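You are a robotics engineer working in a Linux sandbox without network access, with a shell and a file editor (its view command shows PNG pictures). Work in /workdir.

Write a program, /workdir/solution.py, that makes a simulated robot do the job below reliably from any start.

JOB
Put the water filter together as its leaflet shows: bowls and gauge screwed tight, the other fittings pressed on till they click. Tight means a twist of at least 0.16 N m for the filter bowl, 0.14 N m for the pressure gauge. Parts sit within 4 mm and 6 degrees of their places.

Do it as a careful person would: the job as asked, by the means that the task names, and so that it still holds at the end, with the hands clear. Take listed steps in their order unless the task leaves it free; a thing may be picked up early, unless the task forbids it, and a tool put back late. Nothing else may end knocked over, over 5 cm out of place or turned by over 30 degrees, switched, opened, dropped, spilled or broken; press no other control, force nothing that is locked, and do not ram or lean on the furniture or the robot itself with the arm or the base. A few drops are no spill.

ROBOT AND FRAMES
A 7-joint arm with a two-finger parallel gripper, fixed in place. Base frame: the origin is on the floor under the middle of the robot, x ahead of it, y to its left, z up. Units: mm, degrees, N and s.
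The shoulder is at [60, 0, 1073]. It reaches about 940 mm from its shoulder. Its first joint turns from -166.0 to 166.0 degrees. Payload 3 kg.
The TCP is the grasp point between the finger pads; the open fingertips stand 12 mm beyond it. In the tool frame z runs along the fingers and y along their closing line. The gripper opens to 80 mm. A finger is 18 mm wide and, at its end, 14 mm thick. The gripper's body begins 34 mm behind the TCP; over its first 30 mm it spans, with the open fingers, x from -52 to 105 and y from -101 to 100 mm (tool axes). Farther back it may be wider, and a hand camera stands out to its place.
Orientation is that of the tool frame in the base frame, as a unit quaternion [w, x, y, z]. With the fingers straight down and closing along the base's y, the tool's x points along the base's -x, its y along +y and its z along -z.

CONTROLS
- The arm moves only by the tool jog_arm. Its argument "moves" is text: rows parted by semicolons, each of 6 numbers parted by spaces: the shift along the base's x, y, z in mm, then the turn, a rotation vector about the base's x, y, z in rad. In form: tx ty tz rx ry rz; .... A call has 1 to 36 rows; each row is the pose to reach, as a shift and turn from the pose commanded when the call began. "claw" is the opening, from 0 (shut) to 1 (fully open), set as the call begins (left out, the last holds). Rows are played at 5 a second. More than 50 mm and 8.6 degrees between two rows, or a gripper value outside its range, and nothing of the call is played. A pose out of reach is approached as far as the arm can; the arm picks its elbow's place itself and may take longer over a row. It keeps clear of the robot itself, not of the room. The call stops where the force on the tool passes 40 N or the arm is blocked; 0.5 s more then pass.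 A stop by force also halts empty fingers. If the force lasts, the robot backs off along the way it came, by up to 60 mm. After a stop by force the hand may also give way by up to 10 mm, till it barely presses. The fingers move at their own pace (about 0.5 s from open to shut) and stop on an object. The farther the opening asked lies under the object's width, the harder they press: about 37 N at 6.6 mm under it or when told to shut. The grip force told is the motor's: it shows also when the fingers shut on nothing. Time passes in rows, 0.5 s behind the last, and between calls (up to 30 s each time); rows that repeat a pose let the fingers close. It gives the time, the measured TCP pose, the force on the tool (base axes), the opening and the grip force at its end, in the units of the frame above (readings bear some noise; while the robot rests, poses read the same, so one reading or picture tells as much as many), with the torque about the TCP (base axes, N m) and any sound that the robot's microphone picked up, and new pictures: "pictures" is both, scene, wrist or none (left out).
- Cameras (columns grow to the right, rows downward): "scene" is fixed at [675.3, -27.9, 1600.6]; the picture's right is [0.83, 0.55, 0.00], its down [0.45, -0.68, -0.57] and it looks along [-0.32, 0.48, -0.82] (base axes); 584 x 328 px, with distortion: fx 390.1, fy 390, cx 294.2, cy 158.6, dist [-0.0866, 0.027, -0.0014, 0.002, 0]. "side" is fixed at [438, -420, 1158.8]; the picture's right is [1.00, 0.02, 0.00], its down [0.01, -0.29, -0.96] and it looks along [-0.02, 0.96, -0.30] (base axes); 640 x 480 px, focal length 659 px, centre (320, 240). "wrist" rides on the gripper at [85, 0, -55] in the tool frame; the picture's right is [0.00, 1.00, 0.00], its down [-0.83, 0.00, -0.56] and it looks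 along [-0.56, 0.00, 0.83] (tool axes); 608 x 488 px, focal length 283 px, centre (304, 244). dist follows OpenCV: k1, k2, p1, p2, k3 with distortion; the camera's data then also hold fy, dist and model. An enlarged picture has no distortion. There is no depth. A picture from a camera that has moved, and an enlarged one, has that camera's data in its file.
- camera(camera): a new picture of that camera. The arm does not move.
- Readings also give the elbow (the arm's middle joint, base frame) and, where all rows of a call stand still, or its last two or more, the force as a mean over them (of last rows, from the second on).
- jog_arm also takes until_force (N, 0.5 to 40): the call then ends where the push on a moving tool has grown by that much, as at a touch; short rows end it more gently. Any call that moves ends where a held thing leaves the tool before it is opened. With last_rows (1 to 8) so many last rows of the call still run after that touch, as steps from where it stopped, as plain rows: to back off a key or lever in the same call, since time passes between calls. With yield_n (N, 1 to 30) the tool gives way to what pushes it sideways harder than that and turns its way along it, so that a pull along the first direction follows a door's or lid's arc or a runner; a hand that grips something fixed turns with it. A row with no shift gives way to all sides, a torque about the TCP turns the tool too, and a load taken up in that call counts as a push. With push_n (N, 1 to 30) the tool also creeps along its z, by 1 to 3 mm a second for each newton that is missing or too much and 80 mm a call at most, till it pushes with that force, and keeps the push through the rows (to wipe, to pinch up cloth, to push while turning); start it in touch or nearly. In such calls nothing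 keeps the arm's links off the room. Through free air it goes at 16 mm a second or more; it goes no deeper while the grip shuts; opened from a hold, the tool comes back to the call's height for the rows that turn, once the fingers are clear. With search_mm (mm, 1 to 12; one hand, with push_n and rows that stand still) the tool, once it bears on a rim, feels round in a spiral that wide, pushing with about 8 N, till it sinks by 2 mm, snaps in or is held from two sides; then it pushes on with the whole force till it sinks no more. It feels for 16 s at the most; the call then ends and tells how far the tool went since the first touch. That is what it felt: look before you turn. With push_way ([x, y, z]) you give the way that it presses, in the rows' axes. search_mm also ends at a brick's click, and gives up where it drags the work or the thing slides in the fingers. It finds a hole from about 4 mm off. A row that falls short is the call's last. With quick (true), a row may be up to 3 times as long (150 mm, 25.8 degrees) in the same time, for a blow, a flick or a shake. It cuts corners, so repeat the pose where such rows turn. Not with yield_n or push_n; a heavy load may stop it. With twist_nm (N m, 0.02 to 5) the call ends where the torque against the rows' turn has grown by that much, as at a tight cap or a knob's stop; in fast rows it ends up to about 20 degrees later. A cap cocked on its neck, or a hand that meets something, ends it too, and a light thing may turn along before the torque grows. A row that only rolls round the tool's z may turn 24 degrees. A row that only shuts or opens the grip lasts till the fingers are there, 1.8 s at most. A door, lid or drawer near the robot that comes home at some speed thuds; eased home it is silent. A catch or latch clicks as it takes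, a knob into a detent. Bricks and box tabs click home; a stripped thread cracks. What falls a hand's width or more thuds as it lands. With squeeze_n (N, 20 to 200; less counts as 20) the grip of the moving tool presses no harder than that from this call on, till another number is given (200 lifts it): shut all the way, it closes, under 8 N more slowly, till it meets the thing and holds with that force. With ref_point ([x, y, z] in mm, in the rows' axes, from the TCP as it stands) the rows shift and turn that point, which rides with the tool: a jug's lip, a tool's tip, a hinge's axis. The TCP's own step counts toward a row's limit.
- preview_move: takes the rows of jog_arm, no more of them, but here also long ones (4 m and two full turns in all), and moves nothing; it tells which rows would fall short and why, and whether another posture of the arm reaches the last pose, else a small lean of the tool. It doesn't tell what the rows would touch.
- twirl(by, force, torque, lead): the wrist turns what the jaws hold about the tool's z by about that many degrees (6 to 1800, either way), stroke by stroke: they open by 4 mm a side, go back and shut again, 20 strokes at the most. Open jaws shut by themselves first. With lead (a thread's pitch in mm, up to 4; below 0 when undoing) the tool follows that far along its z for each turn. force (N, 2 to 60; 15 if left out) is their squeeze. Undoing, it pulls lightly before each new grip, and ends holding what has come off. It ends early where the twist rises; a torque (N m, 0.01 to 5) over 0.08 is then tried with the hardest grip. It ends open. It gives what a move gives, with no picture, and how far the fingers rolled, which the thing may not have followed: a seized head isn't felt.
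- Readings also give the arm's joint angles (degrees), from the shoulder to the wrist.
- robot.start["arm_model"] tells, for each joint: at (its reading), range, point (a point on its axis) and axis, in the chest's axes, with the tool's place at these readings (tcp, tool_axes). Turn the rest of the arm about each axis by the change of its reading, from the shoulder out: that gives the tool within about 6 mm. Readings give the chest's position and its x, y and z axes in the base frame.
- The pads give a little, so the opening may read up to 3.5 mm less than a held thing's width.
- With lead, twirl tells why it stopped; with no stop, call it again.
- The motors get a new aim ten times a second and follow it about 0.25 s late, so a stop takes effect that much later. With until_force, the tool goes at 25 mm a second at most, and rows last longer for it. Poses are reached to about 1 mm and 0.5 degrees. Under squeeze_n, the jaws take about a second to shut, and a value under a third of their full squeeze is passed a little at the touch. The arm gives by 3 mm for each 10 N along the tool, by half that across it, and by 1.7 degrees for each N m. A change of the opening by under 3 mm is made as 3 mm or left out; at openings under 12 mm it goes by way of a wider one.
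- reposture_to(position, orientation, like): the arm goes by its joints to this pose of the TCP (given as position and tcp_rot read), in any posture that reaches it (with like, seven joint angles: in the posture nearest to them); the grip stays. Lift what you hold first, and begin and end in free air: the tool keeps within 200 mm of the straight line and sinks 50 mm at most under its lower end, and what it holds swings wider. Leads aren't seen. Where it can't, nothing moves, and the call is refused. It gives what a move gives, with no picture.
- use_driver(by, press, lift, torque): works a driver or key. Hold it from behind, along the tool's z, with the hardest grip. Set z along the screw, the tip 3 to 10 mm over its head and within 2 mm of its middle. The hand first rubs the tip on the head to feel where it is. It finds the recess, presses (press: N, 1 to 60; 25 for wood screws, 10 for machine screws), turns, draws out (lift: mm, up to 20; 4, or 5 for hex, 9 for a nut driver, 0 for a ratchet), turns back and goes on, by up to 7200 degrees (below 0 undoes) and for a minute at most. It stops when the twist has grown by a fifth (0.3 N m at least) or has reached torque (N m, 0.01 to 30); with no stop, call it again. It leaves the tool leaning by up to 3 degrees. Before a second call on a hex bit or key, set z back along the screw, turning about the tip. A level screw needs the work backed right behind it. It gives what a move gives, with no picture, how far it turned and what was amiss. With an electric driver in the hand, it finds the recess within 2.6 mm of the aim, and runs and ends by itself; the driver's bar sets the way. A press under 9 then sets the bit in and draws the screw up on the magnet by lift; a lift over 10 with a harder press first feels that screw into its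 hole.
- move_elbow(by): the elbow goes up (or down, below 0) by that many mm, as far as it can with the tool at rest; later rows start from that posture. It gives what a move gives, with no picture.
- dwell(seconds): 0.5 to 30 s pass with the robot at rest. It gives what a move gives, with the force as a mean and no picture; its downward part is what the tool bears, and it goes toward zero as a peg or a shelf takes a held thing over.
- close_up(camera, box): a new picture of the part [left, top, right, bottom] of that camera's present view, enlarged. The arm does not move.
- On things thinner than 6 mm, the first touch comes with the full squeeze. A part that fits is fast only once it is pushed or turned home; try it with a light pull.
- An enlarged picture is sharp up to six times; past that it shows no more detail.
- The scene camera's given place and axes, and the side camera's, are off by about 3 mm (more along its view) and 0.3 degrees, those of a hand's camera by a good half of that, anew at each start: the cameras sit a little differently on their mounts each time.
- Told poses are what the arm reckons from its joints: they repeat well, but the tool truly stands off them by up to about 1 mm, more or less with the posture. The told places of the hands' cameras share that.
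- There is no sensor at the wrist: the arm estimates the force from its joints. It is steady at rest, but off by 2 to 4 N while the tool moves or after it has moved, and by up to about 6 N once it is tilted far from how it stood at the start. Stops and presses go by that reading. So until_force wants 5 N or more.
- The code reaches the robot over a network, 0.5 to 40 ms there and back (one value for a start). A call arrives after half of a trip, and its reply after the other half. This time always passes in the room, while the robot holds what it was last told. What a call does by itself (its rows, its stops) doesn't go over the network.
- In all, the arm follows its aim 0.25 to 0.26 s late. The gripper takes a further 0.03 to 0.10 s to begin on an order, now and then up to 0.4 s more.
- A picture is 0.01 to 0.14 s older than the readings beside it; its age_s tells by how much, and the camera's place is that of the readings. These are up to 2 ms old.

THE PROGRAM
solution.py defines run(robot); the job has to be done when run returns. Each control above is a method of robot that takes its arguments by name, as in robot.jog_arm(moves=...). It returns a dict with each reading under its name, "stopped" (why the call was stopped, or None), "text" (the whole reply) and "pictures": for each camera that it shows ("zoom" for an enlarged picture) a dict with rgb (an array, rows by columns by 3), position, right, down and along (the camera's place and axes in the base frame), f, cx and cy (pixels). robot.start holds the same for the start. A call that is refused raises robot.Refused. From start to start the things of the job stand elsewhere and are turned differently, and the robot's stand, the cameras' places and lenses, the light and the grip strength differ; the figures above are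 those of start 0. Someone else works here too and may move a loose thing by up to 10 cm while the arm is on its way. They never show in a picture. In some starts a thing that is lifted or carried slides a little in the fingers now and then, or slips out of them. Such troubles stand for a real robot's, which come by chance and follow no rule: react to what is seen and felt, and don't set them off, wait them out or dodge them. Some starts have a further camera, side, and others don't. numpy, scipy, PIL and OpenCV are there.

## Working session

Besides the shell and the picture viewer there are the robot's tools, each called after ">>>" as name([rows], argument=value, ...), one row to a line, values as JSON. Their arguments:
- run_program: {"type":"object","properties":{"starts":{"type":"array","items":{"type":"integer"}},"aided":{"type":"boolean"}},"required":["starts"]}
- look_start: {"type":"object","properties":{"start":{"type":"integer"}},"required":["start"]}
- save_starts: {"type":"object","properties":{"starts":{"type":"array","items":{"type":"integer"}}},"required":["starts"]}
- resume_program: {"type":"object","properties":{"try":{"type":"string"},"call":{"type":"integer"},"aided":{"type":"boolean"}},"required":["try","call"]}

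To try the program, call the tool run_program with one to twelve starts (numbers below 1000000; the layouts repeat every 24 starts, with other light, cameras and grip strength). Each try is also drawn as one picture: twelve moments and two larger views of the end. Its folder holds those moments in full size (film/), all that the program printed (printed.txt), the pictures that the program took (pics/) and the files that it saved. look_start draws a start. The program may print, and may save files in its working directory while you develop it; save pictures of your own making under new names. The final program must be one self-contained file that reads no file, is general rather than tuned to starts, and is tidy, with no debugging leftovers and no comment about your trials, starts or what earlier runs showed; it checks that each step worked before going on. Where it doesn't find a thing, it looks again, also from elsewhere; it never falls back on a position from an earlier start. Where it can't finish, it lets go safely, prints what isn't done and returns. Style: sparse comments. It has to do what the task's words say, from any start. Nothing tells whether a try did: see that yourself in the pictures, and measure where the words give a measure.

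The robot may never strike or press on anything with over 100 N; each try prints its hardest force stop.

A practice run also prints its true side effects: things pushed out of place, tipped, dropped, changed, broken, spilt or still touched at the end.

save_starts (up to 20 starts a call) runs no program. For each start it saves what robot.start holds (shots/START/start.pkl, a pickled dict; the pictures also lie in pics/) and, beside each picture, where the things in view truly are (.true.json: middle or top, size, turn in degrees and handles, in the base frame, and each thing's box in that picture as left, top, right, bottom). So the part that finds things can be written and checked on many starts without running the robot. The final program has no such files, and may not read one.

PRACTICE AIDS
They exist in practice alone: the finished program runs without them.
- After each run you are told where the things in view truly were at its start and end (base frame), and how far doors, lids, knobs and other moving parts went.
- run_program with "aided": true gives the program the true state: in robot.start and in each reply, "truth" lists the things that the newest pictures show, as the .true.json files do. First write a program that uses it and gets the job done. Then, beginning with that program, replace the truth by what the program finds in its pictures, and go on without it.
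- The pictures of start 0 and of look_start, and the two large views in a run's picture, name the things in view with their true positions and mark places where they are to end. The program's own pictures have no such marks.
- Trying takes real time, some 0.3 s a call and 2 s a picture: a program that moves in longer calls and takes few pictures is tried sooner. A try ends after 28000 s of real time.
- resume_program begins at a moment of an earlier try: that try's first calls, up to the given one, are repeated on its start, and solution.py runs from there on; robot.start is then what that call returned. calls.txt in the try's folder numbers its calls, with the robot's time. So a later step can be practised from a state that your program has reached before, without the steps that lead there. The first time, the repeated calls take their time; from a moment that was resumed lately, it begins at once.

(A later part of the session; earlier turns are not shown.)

>>> run_program(starts=[120,121,123,124,125,128,129,132,133,135,140,141], aided=true)

```text
start 120: the program ran to its end; ended at 1265 s after 594 calls; force stops 0; side effects: none; picture: runs/066_start120/film.png
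truly, at the start (base frame, mm): filter base middle [495.0, 502.0, 770.0], turned -45.0 degrees; cartridge seal middle [585.0, 605.0, 736.0], turned -55.0 degrees; sediment cartridge middle [394.0, 775.0, 777.0], turned -69.0 degrees; cartridge seal middle [317.0, 581.0, 736.0], turned 133.0 degrees; carbon cartridge middle [296.0, 528.0, 777.0], turned 125.0 degrees; cartridge seal middle [647.0, 545.0, 736.0], turned -104.0 degrees; ceramic cartridge middle [221.0, 416.0, 777.0], turned -96.0 degrees; filter bowl middle [731.0, 458.0, 758.0], turned 122.0 degrees; filter bowl middle [666.0, 370.0, 758.0], turned -35.0 degrees; filter bowl middle [554.0, 288.0, 758.0], turned 130.0 degrees; inlet elbow middle [350.0, 373.0, 740.0], turned -155.0 degrees; pressure gauge middle [392.0, 426.0, 744.0], turned 144.0 degrees; drain cap middle [107.0, 531.0, 740.0], turned -15.0 degrees; tap knob middle [147.0, 607.0, 742.0], turned -176.0 degrees; filter spout middle [491.0, 214.0, 815.0], turned -31.0 degrees; spout holder middle [488.0, 216.0, 743.0], turned -31.0 degrees
truly, at the end (base frame, mm): filter base middle [494.0, 499.0, 770.0], turned -45.0 degrees; cartridge seal middle [453.0, 578.0, 784.0], turned -85.0 degrees; sediment cartridge middle [453.0, 578.0, 837.0], turned -130.0 degrees; cartridge seal middle [572.0, 457.0, 784.0], turned -46.0 degrees; carbon cartridge middle [512.0, 518.0, 837.0], turned 95.0 degrees; cartridge seal middle [513.0, 517.0, 784.0], turned -116.0 degrees; ceramic cartridge middle [573.0, 458.0, 837.0], turned -81.0 degrees; filter bowl middle [572.0, 457.0, 828.0], turned 6.0 degrees; filter bowl middle [513.0, 517.0, 828.0], turned 120.0 degrees; filter bowl middle [453.0, 578.0, 828.0], turned 45.0 degrees; inlet elbow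 middle [386.0, 548.0, 778.0], turned -45.0 degrees; pressure gauge middle [428.0, 507.0, 776.0], turned 159.0 degrees; drain cap middle [464.0, 470.0, 772.0], turned -135.0 degrees; tap knob middle [501.0, 433.0, 774.0], turned -11.0 degrees; filter spout middle [558.0, 375.0, 836.0], turned -46.0 degrees; spout holder middle [488.0, 217.0, 743.0], turned -31.0 degrees
Looking again: the filter bowl doesn't fit between the fingers
The filter is put together.

start 121: the program ran to its end; ended at 1229 s after 599 calls; force stops 0; side effects: none; picture: runs/066_start121/film.png
truly, at the start (base frame, mm): filter base middle [692.0, 75.0, 770.0], turned -95.0 degrees; cartridge seal middle [479.0, 76.0, 736.0], turned 45.0 degrees; sediment cartridge middle [523.0, 202.0, 777.0], turned -62.0 degrees; cartridge seal middle [456.0, -3.0, 736.0], turned 44.0 degrees; carbon cartridge middle [864.0, 100.0, 777.0], turned -23.0 degrees; cartridge seal middle [557.0, 132.0, 736.0], turned -165.0 degrees; ceramic cartridge middle [865.0, 342.0, 777.0], turned 100.0 degrees; filter bowl middle [821.0, -139.0, 758.0], turned 32.0 degrees; filter bowl middle [705.0, -120.0, 796.0], turned 0.0 degrees; filter bowl middle [614.0, -134.0, 758.0], turned 134.0 degrees; inlet elbow middle [687.0, 393.0, 740.0], turned -101.0 degrees; pressure gauge middle [601.0, 334.0, 744.0], turned -41.0 degrees; drain cap middle [641.0, 248.0, 740.0], turned -148.0 degrees; tap knob middle [554.0, 39.0, 742.0], turned 66.0 degrees; filter spout middle [503.0, -109.0, 815.0], turned -102.0 degrees; spout holder middle [504.0, -106.0, 743.0], turned -102.0 degrees
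truly, at the end (base frame, mm): filter base middle [689.0, 73.0, 770.0], turned -94.0 degrees; cartridge seal middle [708.0, -14.0, 784.0], turned 146.0 degrees; sediment cartridge middle [721.0, 155.0, 837.0], turned 99.0 degrees; cartridge seal middle [722.0, 155.0, 784.0], turned -20.0 degrees; carbon cartridge middle [714.0, 70.0, 837.0], turned -56.0 degrees; cartridge seal middle [714.0, 71.0, 784.0], turned -15.0 degrees; ceramic cartridge middle [708.0, -13.0, 837.0], turned 165.0 degrees; filter bowl middle [708.0, -14.0, 828.0], turned -48.0 degrees; filter bowl middle [715.0, 71.0, 828.0], turned -19.0 degrees; filter bowl middle [721.0, 155.0, 828.0], turned -39.0 degrees; inlet elbow middle [656.0, 186.0, 778.0], turned -95.0 degrees; pressure gauge middle [651.0, 128.0, 776.0], turned 151.0 degrees; drain cap middle [647.0, 76.0, 772.0], turned -106.0 degrees; tap knob middle [643.0, 24.0, 774.0], turned 32.0 degrees; filter spout middle [636.0, -57.0, 836.0], turned -94.0 degrees; spout holder middle [504.0, -106.0, 743.0], turned -102.0 degrees
The filter is put together.

start 123: the program ran to its end; ended at 1092 s after 526 calls; force stops 0; side effects: none; picture: runs/066_start123/film.png
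truly, at the start (base frame, mm): filter base middle [467.0, 596.0, 770.0], turned -48.0 degrees; cartridge seal middle [353.0, 790.0, 736.0], turned 53.0 degrees; sediment cartridge middle [328.0, 544.0, 777.0], turned -52.0 degrees; cartridge seal middle [298.0, 668.0, 736.0], turned -164.0 degrees; carbon cartridge middle [511.0, 766.0, 777.0], turned -124.0 degrees; cartridge seal middle [292.0, 484.0, 736.0], turned 152.0 degrees; ceramic cartridge middle [239.0, 706.0, 777.0], turned -136.0 degrees; filter bowl middle [699.0, 540.0, 758.0], turned 121.0 degrees; filter bowl middle [666.0, 398.0, 758.0], turned -64.0 degrees; filter bowl middle [604.0, 323.0, 796.0], turned 38.0 degrees; inlet elbow middle [251.0, 598.0, 740.0], turned -63.0 degrees; pressure gauge middle [165.0, 592.0, 744.0], turned 99.0 degrees; drain cap middle [538.0, 418.0, 740.0], turned 50.0 degrees; tap knob middle [354.0, 443.0, 742.0], turned -99.0 degrees; filter spout middle [475.0, 310.0, 815.0], turned -59.0 degrees; spout holder middle [473.0, 313.0, 743.0], turned -59.0 degrees
truly, at the end (base frame, mm): filter base middle [464.0, 593.0, 770.0], turned -47.0 degrees; cartridge seal middle [541.0, 547.0, 784.0], turned 81.0 degrees; sediment cartridge middle [426.0, 672.0, 837.0], turned -53.0 degrees; cartridge seal middle [483.0, 610.0, 784.0], turned 57.0 degrees; carbon cartridge middle [483.0, 610.0, 837.0], turned -142.0 degrees; cartridge seal middle [426.0, 672.0, 784.0], turned -116.0 degrees; ceramic cartridge middle [541.0, 547.0, 837.0], turned 178.0 degrees; filter bowl middle [541.0, 548.0, 828.0], turned -32.0 degrees; filter bowl middle [426.0, 673.0, 828.0], turned -166.0 degrees; filter bowl middle [483.0, 610.0, 828.0], turned -25.0 degrees; inlet elbow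 middle [358.0, 646.0, 778.0], turned -47.0 degrees; pressure gauge middle [398.0, 603.0, 776.0], turned -99.0 degrees; drain cap middle [433.0, 564.0, 772.0], turned -44.0 degrees; tap knob middle [468.0, 526.0, 774.0], turned 168.0 degrees; filter spout middle [523.0, 466.0, 836.0], turned -47.0 degrees; spout holder middle [474.0, 313.0, 743.0], turned -60.0 degrees
The filter is put together.

start 124: the program ran to its end; ended at 1667 s after 757 calls; force stops 1, the hardest at 40 N; side effects: none; picture: runs/066_start124/film.png
truly, at the start (base frame, mm): filter base middle [354.0, 573.0, 770.0], turned -45.0 degrees; cartridge seal middle [336.0, 762.0, 736.0], turned 57.0 degrees; sediment cartridge middle [72.0, 584.0, 777.0], turned 58.0 degrees; cartridge seal middle [39.0, 669.0, 736.0], turned -52.0 degrees; carbon cartridge middle [159.0, 775.0, 777.0], turned 80.0 degrees; cartridge seal middle [186.0, 638.0, 736.0], turned 128.0 degrees; ceramic cartridge middle [293.0, 449.0, 777.0], turned -138.0 degrees; filter bowl middle [535.0, 561.0, 758.0], turned -110.0 degrees; filter bowl middle [448.0, 675.0, 758.0], turned 156.0 degrees; filter bowl middle [636.0, 480.0, 758.0], turned 9.0 degrees; inlet elbow middle [206.0, 516.0, 740.0], turned -129.0 degrees; pressure gauge middle [142.0, 699.0, 744.0], turned 3.0 degrees; drain cap middle [385.0, 373.0, 740.0], turned 161.0 degrees; tap knob middle [519.0, 436.0, 742.0], turned -44.0 degrees; filter spout middle [355.0, 303.0, 815.0], turned -47.0 degrees; spout holder middle [353.0, 306.0, 743.0], turned -47.0 degrees
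truly, at the end (base frame, mm): filter base middle [351.0, 566.0, 770.0], turned -44.0 degrees; sediment cartridge middle [308.0, 644.0, 837.0], turned 60.0 degrees; cartridge seal middle [368.0, 584.0, 784.0], turned 158.0 degrees; carbon cartridge middle [369.0, 584.0, 837.0], turned -114.0 degrees; cartridge seal middle [308.0, 644.0, 784.0], turned 84.0 degrees; ceramic cartridge middle [429.0, 525.0, 837.0], turned 178.0 degrees; filter bowl middle [308.0, 644.0, 828.0], turned 10.0 degrees; filter bowl middle [369.0, 584.0, 828.0], turned -73.0 degrees; filter bowl middle [430.0, 525.0, 828.0], turned 9.0 degrees; inlet elbow middle [242.0, 613.0, 778.0], turned -45.0 degrees; pressure gauge middle [284.0, 572.0, 776.0], turned 4.0 degrees; drain cap middle [321.0, 536.0, 772.0], turned -8.0 degrees; tap knob middle [358.0, 499.0, 774.0], turned 167.0 degrees; filter spout middle [416.0, 442.0, 836.0], turned -45.0 degrees; spout holder middle [479.0, 344.0, 743.0], turned -107.0 degrees
Looking again: stopped in row 1: the force on the tool passed its limit at 40 N (the readings are from after the stop); the commanded pose is now the measured one
Looking again: stopped in row 5: the held thing left the tool; the commanded pose is now the measured one
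Looking again: stopped in row 6: the held thing left the tool; the commanded pose is now the measured one
The filter is put together.

start 125: the program ran to its end; ended at 1223 s after 596 calls; force stops 0; side effects: none; picture: runs/066_start125/film.png
truly, at the start (base frame, mm): filter base middle [460.0, 467.0, 770.0], turned -45.0 degrees; cartridge seal middle [568.0, 321.0, 736.0], turned 131.0 degrees; sediment cartridge middle [273.0, 557.0, 777.0], turned 111.0 degrees; cartridge seal middle [443.0, 661.0, 736.0], turned 34.0 degrees; carbon cartridge middle [352.0, 606.0, 777.0], turned 45.0 degrees; cartridge seal middle [296.0, 666.0, 736.0], turned 46.0 degrees; ceramic cartridge middle [337.0, 800.0, 777.0], turned 70.0 degrees; filter bowl middle [718.0, 348.0, 758.0], turned -123.0 degrees; filter bowl middle [630.0, 481.0, 758.0], turned -76.0 degrees; filter bowl middle [333.0, 269.0, 758.0], turned -21.0 degrees; inlet elbow middle [206.0, 422.0, 740.0], turned -146.0 degrees; pressure gauge middle [295.0, 391.0, 744.0], turned 72.0 degrees; drain cap middle [165.0, 548.0, 740.0], turned 169.0 degrees; tap knob middle [220.0, 620.0, 742.0], turned 35.0 degrees; filter spout middle [459.0, 198.0, 815.0], turned -43.0 degrees; spout holder middle [457.0, 200.0, 743.0], turned -43.0 degrees
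truly, at the end (base frame, mm): filter base middle [458.0, 465.0, 770.0], turned -45.0 degrees; cartridge seal middle [476.0, 483.0, 784.0], turned 176.0 degrees; sediment cartridge middle [416.0, 543.0, 837.0], turned 50.0 degrees; cartridge seal middle [416.0, 544.0, 784.0], turned 63.0 degrees; carbon cartridge middle [476.0, 483.0, 837.0], turned 30.0 degrees; cartridge seal middle [537.0, 423.0, 784.0], turned -60.0 degrees; ceramic cartridge middle [536.0, 423.0, 837.0], turned 115.0 degrees; filter bowl middle [417.0, 543.0, 828.0], turned -31.0 degrees; filter bowl middle [477.0, 483.0, 828.0], turned -7.0 degrees; filter bowl middle [537.0, 423.0, 828.0], turned -25.0 degrees; inlet elbow middle [350.0, 514.0, 778.0], turned -45.0 degrees; pressure gauge middle [392.0, 472.0, 776.0], turned -64.0 degrees; drain cap middle [428.0, 435.0, 772.0], turned 17.0 degrees; tap knob middle [465.0, 398.0, 774.0], turned -146.0 degrees; filter spout middle [523.0, 341.0, 836.0], turned -45.0 degrees; spout holder middle [457.0, 201.0, 743.0], turned -43.0 degrees
The filter is put together.

start 128: the program ran to its end; ended at 1278 s after 621 calls; force stops 1, the hardest at 40 N; side effects: none; picture: runs/066_start128/film.png
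truly, at the start (base frame, mm): filter base middle [495.0, 431.0, 770.0], turned -45.0 degrees; cartridge seal middle [347.0, 325.0, 736.0], turned 142.0 degrees; sediment cartridge middle [330.0, 417.0, 777.0], turned 13.0 degrees; cartridge seal middle [546.0, 605.0, 736.0], turned -145.0 degrees; carbon cartridge middle [575.0, 537.0, 777.0], turned 173.0 degrees; cartridge seal middle [671.0, 328.0, 736.0], turned 155.0 degrees; ceramic cartridge middle [235.0, 425.0, 777.0], turned -48.0 degrees; filter bowl middle [664.0, 450.0, 758.0], turned 107.0 degrees; filter bowl middle [410.0, 267.0, 758.0], turned -172.0 degrees; filter bowl middle [601.0, 238.0, 758.0], turned 21.0 degrees; inlet elbow middle [350.0, 521.0, 740.0], turned 71.0 degrees; pressure gauge middle [214.0, 497.0, 744.0], turned 61.0 degrees; drain cap middle [172.0, 416.0, 740.0], turned -100.0 degrees; tap knob middle [263.0, 313.0, 742.0], turned 111.0 degrees; filter spout middle [489.0, 169.0, 815.0], turned -45.0 degrees; jar lid middle [173.0, 612.0, 738.0], turned 45.0 degrees
truly, at the end (base frame, mm): filter base middle [492.0, 429.0, 770.0], turned -47.0 degrees; cartridge seal middle [511.0, 447.0, 784.0], turned 34.0 degrees; sediment cartridge middle [453.0, 508.0, 837.0], turned -19.0 degrees; cartridge seal middle [569.0, 385.0, 784.0], turned -162.0 degrees; carbon cartridge middle [511.0, 447.0, 837.0], turned 36.0 degrees; cartridge seal middle [453.0, 508.0, 784.0], turned 178.0 degrees; ceramic cartridge middle [569.0, 385.0, 837.0], turned 115.0 degrees; filter bowl middle [511.0, 447.0, 828.0], turned -2.0 degrees; filter bowl middle [569.0, 385.0, 828.0], turned 103.0 degrees; filter bowl middle [453.0, 509.0, 828.0], turned 115.0 degrees; inlet elbow middle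 [386.0, 481.0, 778.0], turned -46.0 degrees; pressure gauge middle [426.0, 438.0, 776.0], turned -150.0 degrees; drain cap middle [462.0, 400.0, 772.0], turned 63.0 degrees; tap knob middle [497.0, 362.0, 774.0], turned -55.0 degrees; filter spout middle [553.0, 303.0, 836.0], turned -47.0 degrees; spout holder middle [486.0, 171.0, 743.0], turned -45.0 degrees
Looking again: refused: row 1 steps farther than a row can; nothing moved
Looking again: stopped in row 1: the force on the tool passed its limit at 40 N (the readings are from after the stop); the commanded pose is now the measured one
Looking again: something is in the way
The filter is put together.

start 129: the program did not end by itself; ended at 24 s after 16 calls; force stops 0; side effects: none; picture: runs/066_start129/film.png
truly, at the start (base frame, mm): filter base middle [332.0, 502.0, 770.0], turned -42.0 degrees; cartridge seal middle [294.0, 802.0, 736.0], turned -138.0 degrees; sediment cartridge middle [211.0, 362.0, 777.0], turned 145.0 degrees; cartridge seal middle [229.0, 640.0, 736.0], turned 6.0 degrees; carbon cartridge middle [285.0, 709.0, 777.0], turned 121.0 degrees; cartridge seal middle [351.0, 328.0, 736.0], turned 163.0 degrees; ceramic cartridge middle [179.0, 483.0, 777.0], turned 175.0 degrees; filter bowl middle [575.0, 435.0, 758.0], turned 104.0 degrees; filter bowl middle [381.0, 643.0, 758.0], turned 119.0 degrees; filter bowl middle [463.0, 304.0, 758.0], turned 62.0 degrees; inlet elbow middle [143.0, 392.0, 740.0], turned 145.0 degrees; pressure gauge middle [134.0, 692.0, 744.0], turned 178.0 degrees; drain cap middle [477.0, 545.0, 740.0], turned 89.0 degrees; tap knob middle [128.0, 551.0, 742.0], turned 34.0 degrees; filter spout middle [332.0, 220.0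, 815.0], turned -53.0 degrees; jar lid middle [31.0, 683.0, 738.0], turned 45.0 degrees
truly, at the end (base frame, mm): filter base middle [332.0, 502.0, 770.0], turned -42.0 degrees; cartridge seal middle [294.0, 802.0, 736.0], turned -138.0 degrees; sediment cartridge middle [211.0, 362.0, 777.0], turned 145.0 degrees; cartridge seal middle [229.0, 640.0, 736.0], turned 6.0 degrees; carbon cartridge middle [285.0, 709.0, 777.0], turned 121.0 degrees; cartridge seal middle [351.0, 328.0, 736.0], turned 163.0 degrees; ceramic cartridge middle [179.0, 483.0, 777.0], turned 175.0 degrees; filter bowl middle [575.0, 435.0, 758.0], turned 104.0 degrees; filter bowl middle [381.0, 643.0, 758.0], turned 119.0 degrees; filter bowl middle [463.0, 304.0, 758.0], turned 62.0 degrees; inlet elbow middle [143.0, 392.0, 740.0], turned 145.0 degrees; pressure gauge middle [134.0, 692.0, 744.0], turned 178.0 degrees; drain cap middle [477.0, 545.0, 740.0], turned 89.0 degrees; tap knob middle [128.0, 551.0, 742.0], turned 34.0 degrees; filter spout middle [332.0, 220.0, 815.0], turned -53.0 degrees; spout holder middle [330.0, 223.0, 743.0], turned -53.0 degrees

start 132: the program ran to its end; ended at 1393 s after 657 calls; force stops 0; side effects: none; picture: runs/066_start132/film.png
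truly, at the start (base frame, mm): filter base middle [404.0, 468.0, 770.0], turned -43.0 degrees; cartridge seal middle [254.0, 336.0, 736.0], turned 154.0 degrees; sediment cartridge middle [98.0, 590.0, 777.0], turned 115.0 degrees; cartridge seal middle [302.0, 671.0, 736.0], turned 155.0 degrees; carbon cartridge middle [230.0, 607.0, 777.0], turned -133.0 degrees; cartridge seal middle [180.0, 490.0, 736.0], turned -22.0 degrees; ceramic cartridge middle [501.0, 620.0, 777.0], turned -126.0 degrees; filter bowl middle [673.0, 421.0, 758.0], turned 178.0 degrees; filter bowl middle [552.0, 567.0, 758.0], turned -5.0 degrees; filter bowl middle [535.0, 323.0, 758.0], turned 50.0 degrees; inlet elbow middle [158.0, 646.0, 740.0], turned -46.0 degrees; pressure gauge middle [420.0, 668.0, 744.0], turned 141.0 degrees; drain cap middle [186.0, 403.0, 740.0], turned 90.0 degrees; tap knob middle [255.0, 443.0, 742.0], turned 124.0 degrees; filter spout middle [388.0, 281.0, 815.0], turned -34.0 degrees; jar lid middle [102.0, 683.0, 738.0], turned 45.0 degrees
truly, at the end (base frame, mm): filter base middle [401.0, 463.0, 770.0], turned -42.0 degrees; cartridge seal middle [419.0, 481.0, 784.0], turned 67.0 degrees; sediment cartridge middle [356.0, 539.0, 837.0], turned -17.0 degrees; cartridge seal middle [356.0, 539.0, 784.0], turned -112.0 degrees; carbon cartridge middle [419.0, 481.0, 837.0], turned -176.0 degrees; cartridge seal middle [481.0, 424.0, 784.0], turned -110.0 degrees; ceramic cartridge middle [481.0, 425.0, 837.0], turned -92.0 degrees; filter bowl middle [419.0, 482.0, 828.0], turned -43.0 degrees; filter bowl middle [481.0, 424.0, 828.0], turned 78.0 degrees; filter bowl middle [356.0, 539.0, 828.0], turned -4.0 degrees; inlet elbow middle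 [291.0, 506.0, 778.0], turned -41.0 degrees; pressure gauge middle [334.0, 467.0, 776.0], turned -7.0 degrees; drain cap middle [373.0, 432.0, 772.0], turned -106.0 degrees; tap knob middle [411.0, 397.0, 774.0], turned 127.0 degrees; filter spout middle [471.0, 342.0, 836.0], turned -42.0 degrees; spout holder middle [385.0, 282.0, 743.0], turned -33.0 degrees
Looking again: stopped in row 5: the held thing left the tool; the commanded pose is now the measured one
Looking again: refused: row 1 steps farther than a row can; nothing moved
The filter is put together.

start 133: the program ran to its end; ended at 1206 s after 563 calls; force stops 0; side effects: none; picture: runs/066_start133/film.png
truly, at the start (base frame, mm): filter base middle [456.0, 600.0, 770.0], turned -48.0 degrees; cartridge seal middle [417.0, 460.0, 736.0], turned -133.0 degrees; sediment cartridge middle [342.0, 546.0, 777.0], turned -51.0 degrees; cartridge seal middle [356.0, 398.0, 736.0], turned -154.0 degrees; carbon cartridge middle [266.0, 793.0, 777.0], turned -141.0 degrees; cartridge seal middle [326.0, 449.0, 736.0], turned -83.0 degrees; ceramic cartridge middle [492.0, 715.0, 777.0], turned 136.0 degrees; filter bowl middle [690.0, 458.0, 758.0], turned 109.0 degrees; filter bowl middle [604.0, 408.0, 758.0], turned -70.0 degrees; filter bowl middle [467.0, 377.0, 758.0], turned 150.0 degrees; inlet elbow middle [237.0, 705.0, 740.0], turned 32.0 degrees; pressure gauge middle [367.0, 804.0, 744.0], turned -118.0 degrees; drain cap middle [54.0, 716.0, 740.0], turned 58.0 degrees; tap knob middle [245.0, 527.0, 742.0], turned 150.0 degrees; filter spout middle [418.0, 310.0, 815.0], turned -45.0 degrees; spout holder middle [415.0, 313.0, 743.0], turned -45.0 degrees
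truly, at the end (base frame, mm): filter base middle [451.0, 593.0, 770.0], turned -50.0 degrees; cartridge seal middle [525.0, 546.0, 784.0], turned -78.0 degrees; sediment cartridge middle [416.0, 675.0, 837.0], turned -177.0 degrees; cartridge seal middle [471.0, 610.0, 784.0], turned 168.0 degrees; carbon cartridge middle [470.0, 610.0, 837.0], turned 124.0 degrees; cartridge seal middle [416.0, 675.0, 784.0], turned 153.0 degrees; ceramic cartridge middle [525.0, 545.0, 837.0], turned -65.0 degrees; filter bowl middle [525.0, 545.0, 828.0], turned -43.0 degrees; filter bowl middle [471.0, 610.0, 828.0], turned -79.0 degrees; filter bowl middle [416.0, 675.0, 828.0], turned -155.0 degrees; inlet elbow middle [347.0, 651.0, 778.0], turned -51.0 degrees; pressure gauge middle [385.0, 606.0, 776.0], turned -153.0 degrees; drain cap middle [419.0, 566.0, 772.0], turned -83.0 degrees; tap knob middle [452.0, 527.0, 774.0], turned 10.0 degrees; filter spout middle [505.0, 464.0, 836.0], turned -50.0 degrees; spout holder middle [416.0, 313.0, 743.0], turned -45.0 degrees
The filter is put together.

start 135: the program ran to its end; ended at 1200 s after 569 calls; force stops 0; side effects: none; picture: runs/066_start135/film.png
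truly, at the start (base frame, mm): filter base middle [537.0, 581.0, 770.0], turned 117.0 degrees; cartridge seal middle [349.0, 802.0, 736.0], turned -69.0 degrees; sediment cartridge middle [368.0, 717.0, 777.0], turned 100.0 degrees; cartridge seal middle [265.0, 549.0, 736.0], turned 100.0 degrees; carbon cartridge middle [454.0, 792.0, 777.0], turned 67.0 degrees; cartridge seal middle [257.0, 624.0, 736.0], turned 157.0 degrees; ceramic cartridge middle [183.0, 650.0, 777.0], turned -27.0 degrees; filter bowl middle [764.0, 489.0, 758.0], turned -177.0 degrees; filter bowl middle [651.0, 397.0, 796.0], turned 64.0 degrees; filter bowl middle [596.0, 313.0, 796.0], turned 41.0 degrees; inlet elbow middle [357.0, 386.0, 740.0], turned 127.0 degrees; pressure gauge middle [411.0, 459.0, 744.0], turned 43.0 degrees; drain cap middle [350.0, 468.0, 740.0], turned 155.0 degrees; tap knob middle [533.0, 227.0, 742.0], turned -172.0 degrees; filter spout middle [453.0, 338.0, 815.0], turned -26.0 degrees
truly, at the end (base frame, mm): filter base middle [455.0, 542.0, 770.0], turned -31.0 degrees; cartridge seal middle [541.0, 521.0, 784.0], turned -131.0 degrees; sediment cartridge middle [396.0, 608.0, 837.0], turned -79.0 degrees; cartridge seal middle [469.0, 565.0, 784.0], turned -139.0 degrees; carbon cartridge middle [469.0, 565.0, 837.0], turned 158.0 degrees; cartridge seal middle [396.0, 608.0, 784.0], turned 21.0 degrees; ceramic cartridge middle [541.0, 520.0, 837.0], turned -104.0 degrees; filter bowl middle [542.0, 521.0, 828.0], turned -31.0 degrees; filter bowl middle [396.0, 609.0, 828.0], turned -102.0 degrees; filter bowl middle [469.0, 565.0, 828.0], turned 10.0 degrees; inlet elbow middle [339.0, 564.0, 778.0], turned -31.0 degrees; pressure gauge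 middle [389.0, 533.0, 776.0], turned 12.0 degrees; drain cap middle [434.0, 506.0, 772.0], turned 107.0 degrees; tap knob middle [478.0, 479.0, 774.0], turned 51.0 degrees; filter spout middle [548.0, 437.0, 836.0], turned -32.0 degrees; spout holder middle [450.0, 339.0, 743.0], turned -25.0 degrees
The filter is put together.

start 140: the program ran to its end; ended at 1588 s after 768 calls; force stops 0; side effects: none; picture: runs/066_start140/film.png
truly, at the start (base frame, mm): filter base middle [460.0, 608.0, 770.0], turned -45.0 degrees; cartridge seal middle [200.0, 522.0, 736.0], turned -62.0 degrees; sediment cartridge middle [148.0, 648.0, 777.0], turned 31.0 degrees; cartridge seal middle [362.0, 748.0, 736.0], turned 95.0 degrees; carbon cartridge middle [335.0, 821.0, 777.0], turned 111.0 degrees; cartridge seal middle [199.0, 703.0, 736.0], turned 107.0 degrees; ceramic cartridge middle [283.0, 707.0, 777.0], turned -47.0 degrees; filter bowl middle [604.0, 663.0, 758.0], turned -69.0 degrees; filter bowl middle [638.0, 465.0, 758.0], turned 125.0 degrees; filter bowl middle [516.0, 384.0, 758.0], turned -46.0 degrees; inlet elbow middle [425.0, 804.0, 740.0], turned -20.0 degrees; pressure gauge middle [284.0, 516.0, 744.0], turned -30.0 degrees; drain cap middle [343.0, 548.0, 740.0], turned -136.0 degrees; tap knob middle [367.0, 471.0, 742.0], turned 100.0 degrees; filter spout middle [427.0, 342.0, 815.0], turned -59.0 degrees; spout holder middle [425.0, 345.0, 743.0], turned -59.0 degrees
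truly, at the end (base frame, mm): filter base middle [458.0, 548.0, 770.0], turned -66.0 degrees; cartridge seal middle [447.0, 636.0, 784.0], turned -178.0 degrees; sediment cartridge middle [448.0, 635.0, 837.0], turned 145.0 degrees; cartridge seal middle [515.0, 480.0, 784.0], turned 149.0 degrees; carbon cartridge middle [482.0, 558.0, 837.0], turned -174.0 degrees; cartridge seal middle [482.0, 558.0, 784.0], turned 123.0 degrees; ceramic cartridge middle [516.0, 480.0, 837.0], turned -172.0 degrees; filter bowl middle [482.0, 558.0, 828.0], turned -32.0 degrees; filter bowl middle [516.0, 480.0, 828.0], turned -47.0 degrees; filter bowl middle [448.0, 636.0, 828.0], turned -110.0 degrees; inlet elbow middle [375.0, 633.0, 778.0], turned -66.0 degrees; pressure gauge middle [398.0, 579.0, 776.0], turned -171.0 degrees; drain cap middle [419.0, 531.0, 772.0], turned -127.0 degrees; tap knob middle [440.0, 483.0, 774.0], turned 122.0 degrees; filter spout middle [473.0, 409.0, 836.0], turned -66.0 degrees; spout holder middle [425.0, 345.0, 743.0], turned -59.0 degrees
Looking again: the filter bowl isn't where it was
Looking again: the seal isn't in its place
Looking again: the seal isn't in its place
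Looking again: the seal isn't in its place
Looking again: the seal wasn't caught
The filter is put together.

start 141: the program ran to its end; ended at 1326 s after 631 calls; force stops 1, the hardest at 40 N; side effects: none; picture: runs/066_start141/film.png
truly, at the start (base frame, mm): filter base middle [415.0, 501.0, 770.0], turned -41.0 degrees; cartridge seal middle [172.0, 489.0, 736.0], turned -78.0 degrees; sediment cartridge middle [521.0, 583.0, 777.0], turned -97.0 degrees; cartridge seal middle [88.0, 475.0, 736.0], turned 96.0 degrees; carbon cartridge middle [266.0, 459.0, 777.0], turned -126.0 degrees; cartridge seal middle [238.0, 563.0, 736.0], turned 65.0 degrees; ceramic cartridge middle [245.0, 334.0, 777.0], turned 36.0 degrees; filter bowl middle [429.0, 661.0, 758.0], turned 133.0 degrees; filter bowl middle [649.0, 420.0, 758.0], turned 153.0 degrees; filter bowl middle [518.0, 273.0, 758.0], turned 117.0 degrees; inlet elbow middle [249.0, 700.0, 740.0], turned -109.0 degrees; pressure gauge middle [29.0, 572.0, 744.0], turned -85.0 degrees; drain cap middle [307.0, 325.0, 740.0], turned -134.0 degrees; tap knob middle [467.0, 147.0, 742.0], turned -154.0 degrees; filter spout middle [407.0, 221.0, 815.0], turned -42.0 degrees; spout holder middle [405.0, 224.0, 743.0], turned -42.0 degrees
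truly, at the end (base frame, mm): filter base middle [416.0, 502.0, 770.0], turned -38.0 degrees; cartridge seal middle [365.0, 575.0, 784.0], turned 84.0 degrees; sediment cartridge middle [366.0, 575.0, 837.0], turned -105.0 degrees; cartridge seal middle [498.0, 470.0, 784.0], turned -166.0 degrees; carbon cartridge middle [432.0, 523.0, 837.0], turned 75.0 degrees; cartridge seal middle [432.0, 522.0, 784.0], turned 100.0 degrees; ceramic cartridge middle [498.0, 470.0, 837.0], turned 162.0 degrees; filter bowl middle [498.0, 470.0, 828.0], turned 154.0 degrees; filter bowl middle [365.0, 576.0, 828.0], turned 52.0 degrees; filter bowl middle [432.0, 523.0, 828.0], turned 6.0 degrees; inlet elbow middle [303.0, 539.0, 778.0], turned -39.0 degrees; pressure gauge middle [349.0, 502.0, 776.0], turned 41.0 degrees; drain cap middle [390.0, 470.0, 772.0], turned 113.0 degrees; tap knob middle [430.0, 437.0, 774.0], turned 106.0 degrees; filter spout middle [494.0, 387.0, 836.0], turned -38.0 degrees; spout holder middle [404.0, 223.0, 743.0], turned -42.0 degrees
Looking again: the seal wasn't caught
Looking again: stopped in row 1: the force on the tool passed its limit at 40 N (the readings are from after the stop); the commanded pose is now the measured one
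The filter is put together.
```

```bash
cd /workdir && wc -l prog/*.py && cat v.sh lg.sh build.sh && ls runs | tail -20 && cat runs/066_start129/log.txt | cut -c1-200 | tail -30
```

```text
  156 prog/a_geo.py
  211 prog/b_things.py
  363 prog/c_vision.py
   58 prog/d_arm.py
  202 prog/e_plan.py
  165 prog/f_hand.py
  291 prog/g_world.py
  334 prog/h_job.py
 1780 total
#!/bin/bash
# v.sh RUN [grep -v pattern]: compact log
grep -v "^\[\|${2:-pictures\|preview}" /workdir/runs/$1*/log.txt | sed 's/np.float64//g; s/  */ /g; s/ -0\. / 0 /g; s/ 0\. / 0 /g; s/the commanded.*//; s/the force on the tool changed by as much as was asked/TOUCH/; s/stopped in //; s/ t[0-9.]* n/ n/; s/until_force/uf/; s/follow filter base/base/; s/ Tz[-0-9.]*//' | tr -d "'," | cut -c1-${W:-140}
#!/bin/bash
# lg.sh RUN FROM TO [calls]: the log between two states
awk -v a="[$2]" -v b="[$3]" '$1==a{p=1} $1==b{p=0} p' /workdir/runs/$1*/log.txt | if [ -z "$4" ]; then grep -v "^    #"; else cat; fi | sed 's/np.float64//g; s/ -0\. / 0 /g; s/ 0\. / 0 /g; s/  */ /g; s/the commanded.*//; s/the force on the tool changed by as much as was asked/TOUCH/' | cut -c1-160
#!/bin/bash
# build.sh [dev files...]: concatenates prog/*.py (and dev files) into solution.py
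cd /workdir
python3 - "$@" <<'PY'
import sys,glob
parts=[open(f).read().strip('\n') for f in sorted(glob.glob('prog/*.py'))+sys.argv[1:]]
open('solution.py','w').write('\n\n\n'.join(parts)+'\n')
PY
python3 -m py_compile solution.py
058_start106
059_start106
060_start106
061_start106
062_start106
063_start106
064_start106
065_start106
066_start120
066_start121
066_start123
066_start124
066_start125
066_start128
066_start129
066_start132
066_start133
066_start135
066_start140
066_start141
[0] call 0 cpu 1
survey
    #1 t0.8 n1 {'claw': 1.0} p[-38.4, 463.2, 1022.3] F[0.1, 0.0, 0.2] Tz0.0 w79.9 g0 q[36, -22, 64, 136, 24, 56, 84] 
    #2 t1.7 n2 {'pictures': 'none'} p[-38.4, 463.2, 1022.4] F[0.0, 0.0, -0.4] Tz0.0 w79.9 g0 q[36, -22, 64, 136, 24, 56, 84] 
    #3 t1.7 n1 {'camera': 'wrist'} p[-38.4, 463.2, 1022.4] F[0.0, 0.0, -0.4] Tz0.0 w79.9 g0 q[36, -22, 64, 136, 24, 56, 84] 
    #5 t9.7 n36 {} p[203.6, 558.4, 1098.3] F[-1.5, 0.4, 0.0] Tz-0.14 w79.9 g0 q[57, -8, 18, 135, -18, 21, -141] 
    #6 t10.5 n1 {} p[208.3, 559.1, 1096.9] F[-1.2, -0.2, 0.4] Tz-0.17 w79.9 g0 q[57, -8, 18, 135, -20, 20, -147] 
    #7 t11.4 n2 {'pictures': 'wrist'} p[208.6, 559.1, 1097.1] F[-1.3, -0.2, 0.3] Tz-0.2 w79.9 g0 q[57, -8, 18, 135, -20, 20, -147] 
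    #9 t15.5 n5 {} p[84.4, 511.0, 1097.5] F[-1.0, 0.8, -0.1] Tz-0.12 w79.9 g0 q[69, -20, 19, 148, -10, 19, -154] 
    #10 t16.5 n2 {'pictures': 'wrist'} p[84.4, 511.1, 1097.6] F[-1.1, 0.7, 0.2] Tz-0.13 w79.9 g0 q[69, -20, 19, 148, -10, 19, -154] 
    #12 t19.7 n12 {} p[430.5, 330.0, 1097.3] F[-1.1, 1.2, -0.9] Tz-0.19 w79.9 g0 q[38, -22, 3, 150, -21, 21, -146] 
    #13 t20.6 n2 {'pictures': 'wrist'} p[430.4, 330.2, 1097.4] F[-1.0, 1.1, -0.7] Tz-0.18 w79.9 g0 q[38, -22, 3, 150, -21, 21, -146] 
    #15 t22.6 n7 {} p[239.1, 370.4, 1098.4] F[-1.0, 0.3, -0.4] Tz-0.03 w79.9 g0 q[59, -40, 6, 163, -14, 25, -151] 
    #16 t23.6 n2 {'pictures': 'wrist'} p[239.8, 370.5, 1098.7] F[-1.0, 0.5, -0.3] Tz-0.05 w79.9 g0 q[60, -40, 6, 163, -14, 25, -151] 
```

```bash
cd /workdir && cat prog/h_job.py
```

```text
# ---------------------------------------------------------------- the job

ON_POST = (0.7, 0.7, 4, 0.5, 0.5, 5)
FAST = (0.7, 0.7, 0.5, 0.5, 0.5, 10)
SURVEY = np.array([(-70, 230), (-70, -190), (-130, 10)])


class Job:
    def __init__(self, robot):
        self.hand = Hand(robot)
        self.world = World(self.hand.arm)
        self.held = self.placed = self.vantage = None
        self.upset, self.troubles, self.flaws = False, 0, []
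        self.chance = np.random.default_rng(0)
        scene = robot.start["pictures"]["scene"]
        eye, along = np.array(scene["position"]), np.array(scene["along"])
        self.search_at = (eye + along * (TABLE - eye[2]) / along[2])[:2]

    def travel(self, goal, floor=40):
        but, load = [], ()
        if self.held:
            but, load = [self.held.thing], apply(inv(self.held.grasp), self.held.thing.kind.skin)
        self.hand.travel(goal, self.world.relief(but), load, floor)

    def look(self):
        view = self.hand.look()
        if self.held:
            self.held.thing.pose = self.hand.pose @ inv(self.held.grasp)
        return view

    def look_down(self, spot):
        camera = self.hand.arm.over(spot, 460) @ turn(Z, 165) @ turn(Y, 34) @ DOWN
        self.travel(camera @ shift(-85, 0, 55), floor=150 if self.held else 300)
        view = self.look()
        if self.held:
            view.fingers += [solid.grown(6) for solid in self.held.thing.solids]
        return view

    def look_across(self, tool):
        """A picture with the hand at that place, turned a quarter to the easier side."""
        arm = self.hand.arm
        poses = pose(rotation(np.outer((-1, 1), Z) * np.pi / 2) @ tool[:3, :3], tool[:3, 3])
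        q, reached = arm.postures(poses)
        self.travel(poses[np.where(reached, arm.strain(q), np.inf).argmin()])
        return self.look()

    def survey(self):
        """Looks over the table from above, from other places after each trouble, and takes stock."""
        hand, world = self.hand, self.world
        jitter = self.chance.normal(0, 40 * np.clip(self.troubles - 1, 0, 2), (4, 2))
        if world.ground is None and not hand.calibrate():
            self.look_down(self.search_at + jitter[3])
            hand.calibrate()
        views = [self.look_down(self.search_at + jitter[3])]
        middle = world.base.pose[:2, 3] if world.find_base(views) else self.search_at
        out = unit(middle - hand.arm.shoulder[:2])
        views += [self.look_down(middle + spot) for spot in (SURVEY + jitter[:3]) @ [out, (-out[1], out[0])]]
        if world.ground is None:
            hand.gains = hand.gains * wood_gains(views, middle)
            for view in views:
                view.balance(hand.gains)
        if not world.find_base(views):
            raise Trouble("the base isn't to be seen")
        world.take_stock(views, self.held and self.held.thing, thorough=self.troubles > 1)
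        missing = [kind.name for kind in PARTS if world.wanted(kind) > 0]
        if missing and self.troubles < 3:
            raise Trouble("not to be seen: " + ", ".join(missing))
        self.search_at = None
        if self.held and self.held.seat:
            self.reroute(straight=self.held.goal == "seat" and self.troubles % 2 == 1)

    def reroute(self, straight):
        move = self.world.route(self.held.thing, self.held.seat, straight, self.held)
        if move.cost < np.inf:
            self.held = move

    def confirm(self, thing, views):
        """Refits a thing. What two surveys have borne out is believed."""
        if self.world.follow(thing, views) is False and thing.doubts < 2:
            raise thing.trouble("isn't where it was")

    def check_room(self, tool, thing):
        points = cloud(shift(z=[2]) @ tool, self.hand.skin())
        if not self.world.relief([thing]).margins(points)[0]:
            raise Trouble(f"no room for the hand at the {thing.kind.name}")

    def feel_down(self, goal, mm, force, leeway):
        if self.hand.descend(goal, mm, force) > leeway:
            self.world.snags.append(self.hand.pose[:3, 3])
            raise Trouble("something is in the way")

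    def hover(self, thing, tool, opening):
        """Brings the hand over a thing, and gives `tool` anew for where the thing is then seen."""
        hand, world = self.hand, self.world
        grasp = inv(thing.pose) @ tool
        hand.open(opening)
        above = shift(z=max(60, Relief(thing.solids).rise(cloud(tool[None], hand.skin()))[0])) @ tool
        views = [self.look_across(above)] if thing.kind is SPOUT else []
        self.travel(above)
        if hand.pose[2, 3] > above[2, 3] + 20:
            self.feel_down(above, 5, 10, 5)
        views.append(self.look())
        if thing.seat:
            self.confirm(world.base, views)
        if not thing.seat or thing.kind is SPOUT:
            self.confirm(thing, views)
        self.check_room(thing.pose @ grasp, thing)
        return thing.pose @ grasp

    def straddle(self, thing, tool, width):
        tool = self.hover(thing, tool, width + GAP)
        if self.hand.descend(tool, 5, 8) > 2:
            raise thing.trouble("doesn't fit between the fingers")
        return tool

    def grip(self, thing, grip, squeeze=60):
        self.hand.close(20 if thing.kind is SEAL else squeeze)
        if not -grip.give < self.hand.width - grip.width < 3:
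            self.hand.open(grip.width + GAP)
            raise thing.trouble("wasn't caught")

    def release(self, thing, grip):
        self.held = None
        self.hand.open(grip.width + GAP)
        if thing.kind is BOWL:
            self.hand.unjam()

    def set_down(self, thing, T):
        """Notes a thing as left on the table, to be looked for there."""
        thing.pose, thing.seat, thing.doubts, self.search_at = T, None, 1, T[:2, 3]

    def set_home(self, thing):
        """Notes a thing as fitted, to be inspected from just above the hand's place."""
        self.placed, self.vantage = thing, inv(self.world.base.pose) @ shift(z=60) @ self.hand.aim

    def take(self, move):
        tool = self.straddle(move.thing, move.source @ move.grasp, move.grip.width)
        self.grip(move.thing, move.grip)
        off = inv(tool) @ self.hand.pose
        move.grasp = move.grasp @ shift(off[0, 3], 0, off[2, 3]) @ turn(Y, np.degrees(rotvec(off[:3, :3])[1]))
        self.held, move.thing.seat = move, None

    def lower(self, tool):
        """Lowers the held thing onto its post, feeling for that if need be. The spout stops short of its click."""
        hand, seat = self.hand, self.held.seat
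        depth, force = (3, 4) if seat.kind is SPOUT else (-2, 10)
        for _ in range(3):
            if hand.descend(shift(z=depth) @ tool, 3, 6) + depth < 4.5 or hand.push(force, search_mm=5):
                return
            if hand.pose[2, 3] - tool[2, 3] < (seat.lead_in - seat.thread) / 2:
                return
            tool = shift(*(hand.pose - tool)[:2, 3]) @ tool
        # A bowl may hang in its thread by now, so the screwing has to tell.
        if seat.kind is not BOWL:
            raise Trouble(f"the {seat.kind.name} doesn't go on")

    def square_up(self, place):
        """Leaves the spout on its stub and takes it by the level top of its arch, which turns it true to the pads."""
        hand, move = self.hand, self.held
        self.held, move.thing.pose, move.thing.seat = None, place, move.seat
        move.grasp = pose(move.grasp[:3, :3], (22, 0, 144))
        hand.open(move.grip.width + GAP + 4)
        hand.play(paced([hand.aim, place @ move.grasp], 5, 2) + [place @ move.grasp])
        self.grip(move.thing, move.grip)
        self.held, move.thing.seat = move, None

    def press(self, place):
        """Presses the held thing home, and with the shut fingertips on its top if the pinch doesn't do it."""
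        hand, move = self.hand, self.held
        if move.thing.kind is SPOUT and "snap" not in hand.heard:
            self.square_up(place)
        if hand.click():
            return
        self.held, move.thing.pose, move.thing.seat = None, place, move.seat
        hand.open(move.grip.width + GAP)
        hand.rise(40)
        hand.close(20)
        hand.descend(shift(z=-40) @ hand.aim, 3, 6)
        if not hand.click():
            raise move.thing.trouble("doesn't click")

    def deliver(self):
        hand, world, move = self.hand, self.world, self.held
        thing, seat, on_table = move.thing, move.seat, move.goal == "table"
        height = 30 if on_table else seat.lead_in - seat.thread + 10
        base = world.base.pose
        self.travel(shift(z=height) @ move.target @ move.grasp)
        for last in (False, True):
            if not on_table:
                self.confirm(world.base, [self.look()])
            moved = UPRIGHT if on_table else world.base.pose @ inv(base)
            tool = moved @ move.target @ move.grasp
            self.check_room(tool, thing)
            if last or hand.pose[2, 3] < tool[2, 3] + height + 25:
                break
            self.feel_down(shift(z=height) @ tool, 5, 8, 5)
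        hand.heard = ""
        if on_table:
            self.feel_down(shift(z=-3) @ tool, 3, 6, 20)
            self.set_down(thing, move.rest)
        else:
            self.lower(tool)
            if move.goal == "seat" and seat.clicks:
                self.press(moved @ move.rest)
            if move.goal == "seat" and not seat.turns:
                self.set_home(thing)
            thing.pose, thing.seat, thing.turned, thing.doubts = moved @ move.rest, seat, 0, 0
        self.release(thing, move.grip)
        hand.rise(60, back=35 * (move.goal == "stub"))

    def screw(self, thing):
        """Turns a thing down stroke by stroke, slowly near the end, till it resists two grips in a row."""
        hand, seat = self.hand, thing.seat
        cost, first, span, grip = Planner(hand.arm, thing.kind).stroke(
            thing.pose, seat.thread, self.world.relief([thing]))
        if cost == np.inf:
            raise Trouble(f"no room to turn the {thing.kind.name}")
        first = self.straddle(thing, first, grip.width)
        axis, full, stops, gone = shift(*thing.pose[:3, 3]), 360 * seat.turns, 0, 0

        def helix(degrees, lead):
            depth = seat.thread * (min(thing.turned, full - 60) + lead) / full
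            return list(axis @ shift(z=-depth) @ turn(Z, -degrees) @ inv(axis) @ first)

        while stops < 2:
            if thing.turned > 2 * full:
                thing.seat = None
                raise thing.trouble("doesn't tighten")
            if gone:
                self.release(thing, grip)
                hand.play(helix(np.linspace(gone, 0, int(gone / 7.5) + 2)[1:], 0))
            self.grip(thing, grip, 25 if thing.kind is BOWL else 30)
            fast = np.clip(full - 60 - thing.turned, 0, span) * (not stops)
            angles = np.r_[np.arange(0, fast, 7.5), np.arange(fast, span, 1.5), span][1:]
            stopped = hand.play(helix(angles, angles + 60), twist_nm=0.45)
            gone = apart(hand.pose, first)[1]
            stops = (stops + 1 if gone < 10 else 1) if stopped else 0
            thing.turned += gone
        self.set_home(thing)
        self.release(thing, grip)
        hand.rise(60)

    def inspect(self, thing):
        """Looks whether a thing sits in its place."""
        world, seat = self.world, thing.seat
        if apart(self.hand.pose, world.base.pose @ self.vantage)[0] > 10:
            self.travel(world.base.pose @ self.vantage)
        views = [self.look()]
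        self.confirm(world.base, views)
        others, place = world.solids([thing]), world.base.pose @ seat.place
        thing.pose, fast = place, seat.clicks or seat.turns
        T, score = best_fit(thing.kind, swivels(thing), views, others, 6, FAST if fast else ON_POST, place)
        shown = judge(thing.kind, T, views, others)[2] > 0.3
        self.placed = None
        if shown and not fast and (score < 0.2 or T[2, 3] > place[2, 3] + 4):
            thing.pose, thing.seat = T, seat if score >= 0.2 else None
            raise thing.trouble("isn't in its place")
        if score > 0.5 and not thing.kind.is_round and apart(T, place)[1] > 6:
            self.flaws.append(f"{thing.kind.name} (clicked on askew)")
        world.finish(thing)

    def recover(self):
        """Gets the hand clear after a trouble, and has the table surveyed."""
        hand, move = self.hand, self.held
        self.upset, self.troubles = False, self.troubles + 1
        if self.search_at is None:
            self.search_at = hand.pose[:2, 3]
            hand.arm.mishaps.append(hand.pose)
        hand.stay(3)
        if move and hand.width < move.grip.width - move.grip.give - 1:
            self.held = None
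            if move.thing is self.world.base:
                move.thing.pose = move.source
            else:
                self.world.things.remove(move.thing)
        if not self.held:
            hand.open(hand.width + GAP)
        hand.unwind()

    def advance(self):
        world = self.world
        waiting = [thing for thing in world.things if thing.seat and thing.seat.turns]
        if self.upset:
            self.recover()
        elif self.search_at is not None:
            self.survey()
        elif self.held:
            self.deliver()
        elif self.placed:
            self.inspect(self.placed)
        elif waiting:
            self.screw(waiting[0])
        else:
            move = world.next_move()
            if move is None:
                for thing in world.due():
                    thing.doubts += 1
                raise Trouble(f"no way to fit the {world.open_seats()[0].kind.name}")
            self.take(move)

    def fill_seat(self):
        """Works till one more seat is done, and tells whether that came about."""
        done, self.troubles = len(self.world.done), 0
        for _ in range(60):
            try:
                self.advance()
            except Trouble as trouble:
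                print("Looking again:", trouble)
                self.upset = True
            if len(self.world.done) > done or self.troubles > 10:
                break
        return len(self.world.done) > done

    def withdraw(self):
        """Sets down what is still held, and clears the hand."""
        hand = self.hand
        with suppress(Trouble):
            if self.held and self.held.seat:
                self.reroute(straight=False)
                self.deliver()
        with suppress(Trouble):
            if self.held:
                hand.descend(shift(z=TABLE - hand.pose[2, 3]) @ hand.pose, 5, 6)
            hand.open(hand.width + GAP)
            hand.unwind()


def run(robot):
    job = Job(robot)
    while job.world.open_seats() and job.fill_seat():
        pass
    job.withdraw()
    left = job.flaws + [seat.kind.name for seat in SEATS if seat not in job.world.done]
    print("Not done: " + ", ".join(left) if left else "The filter is put together.")
```

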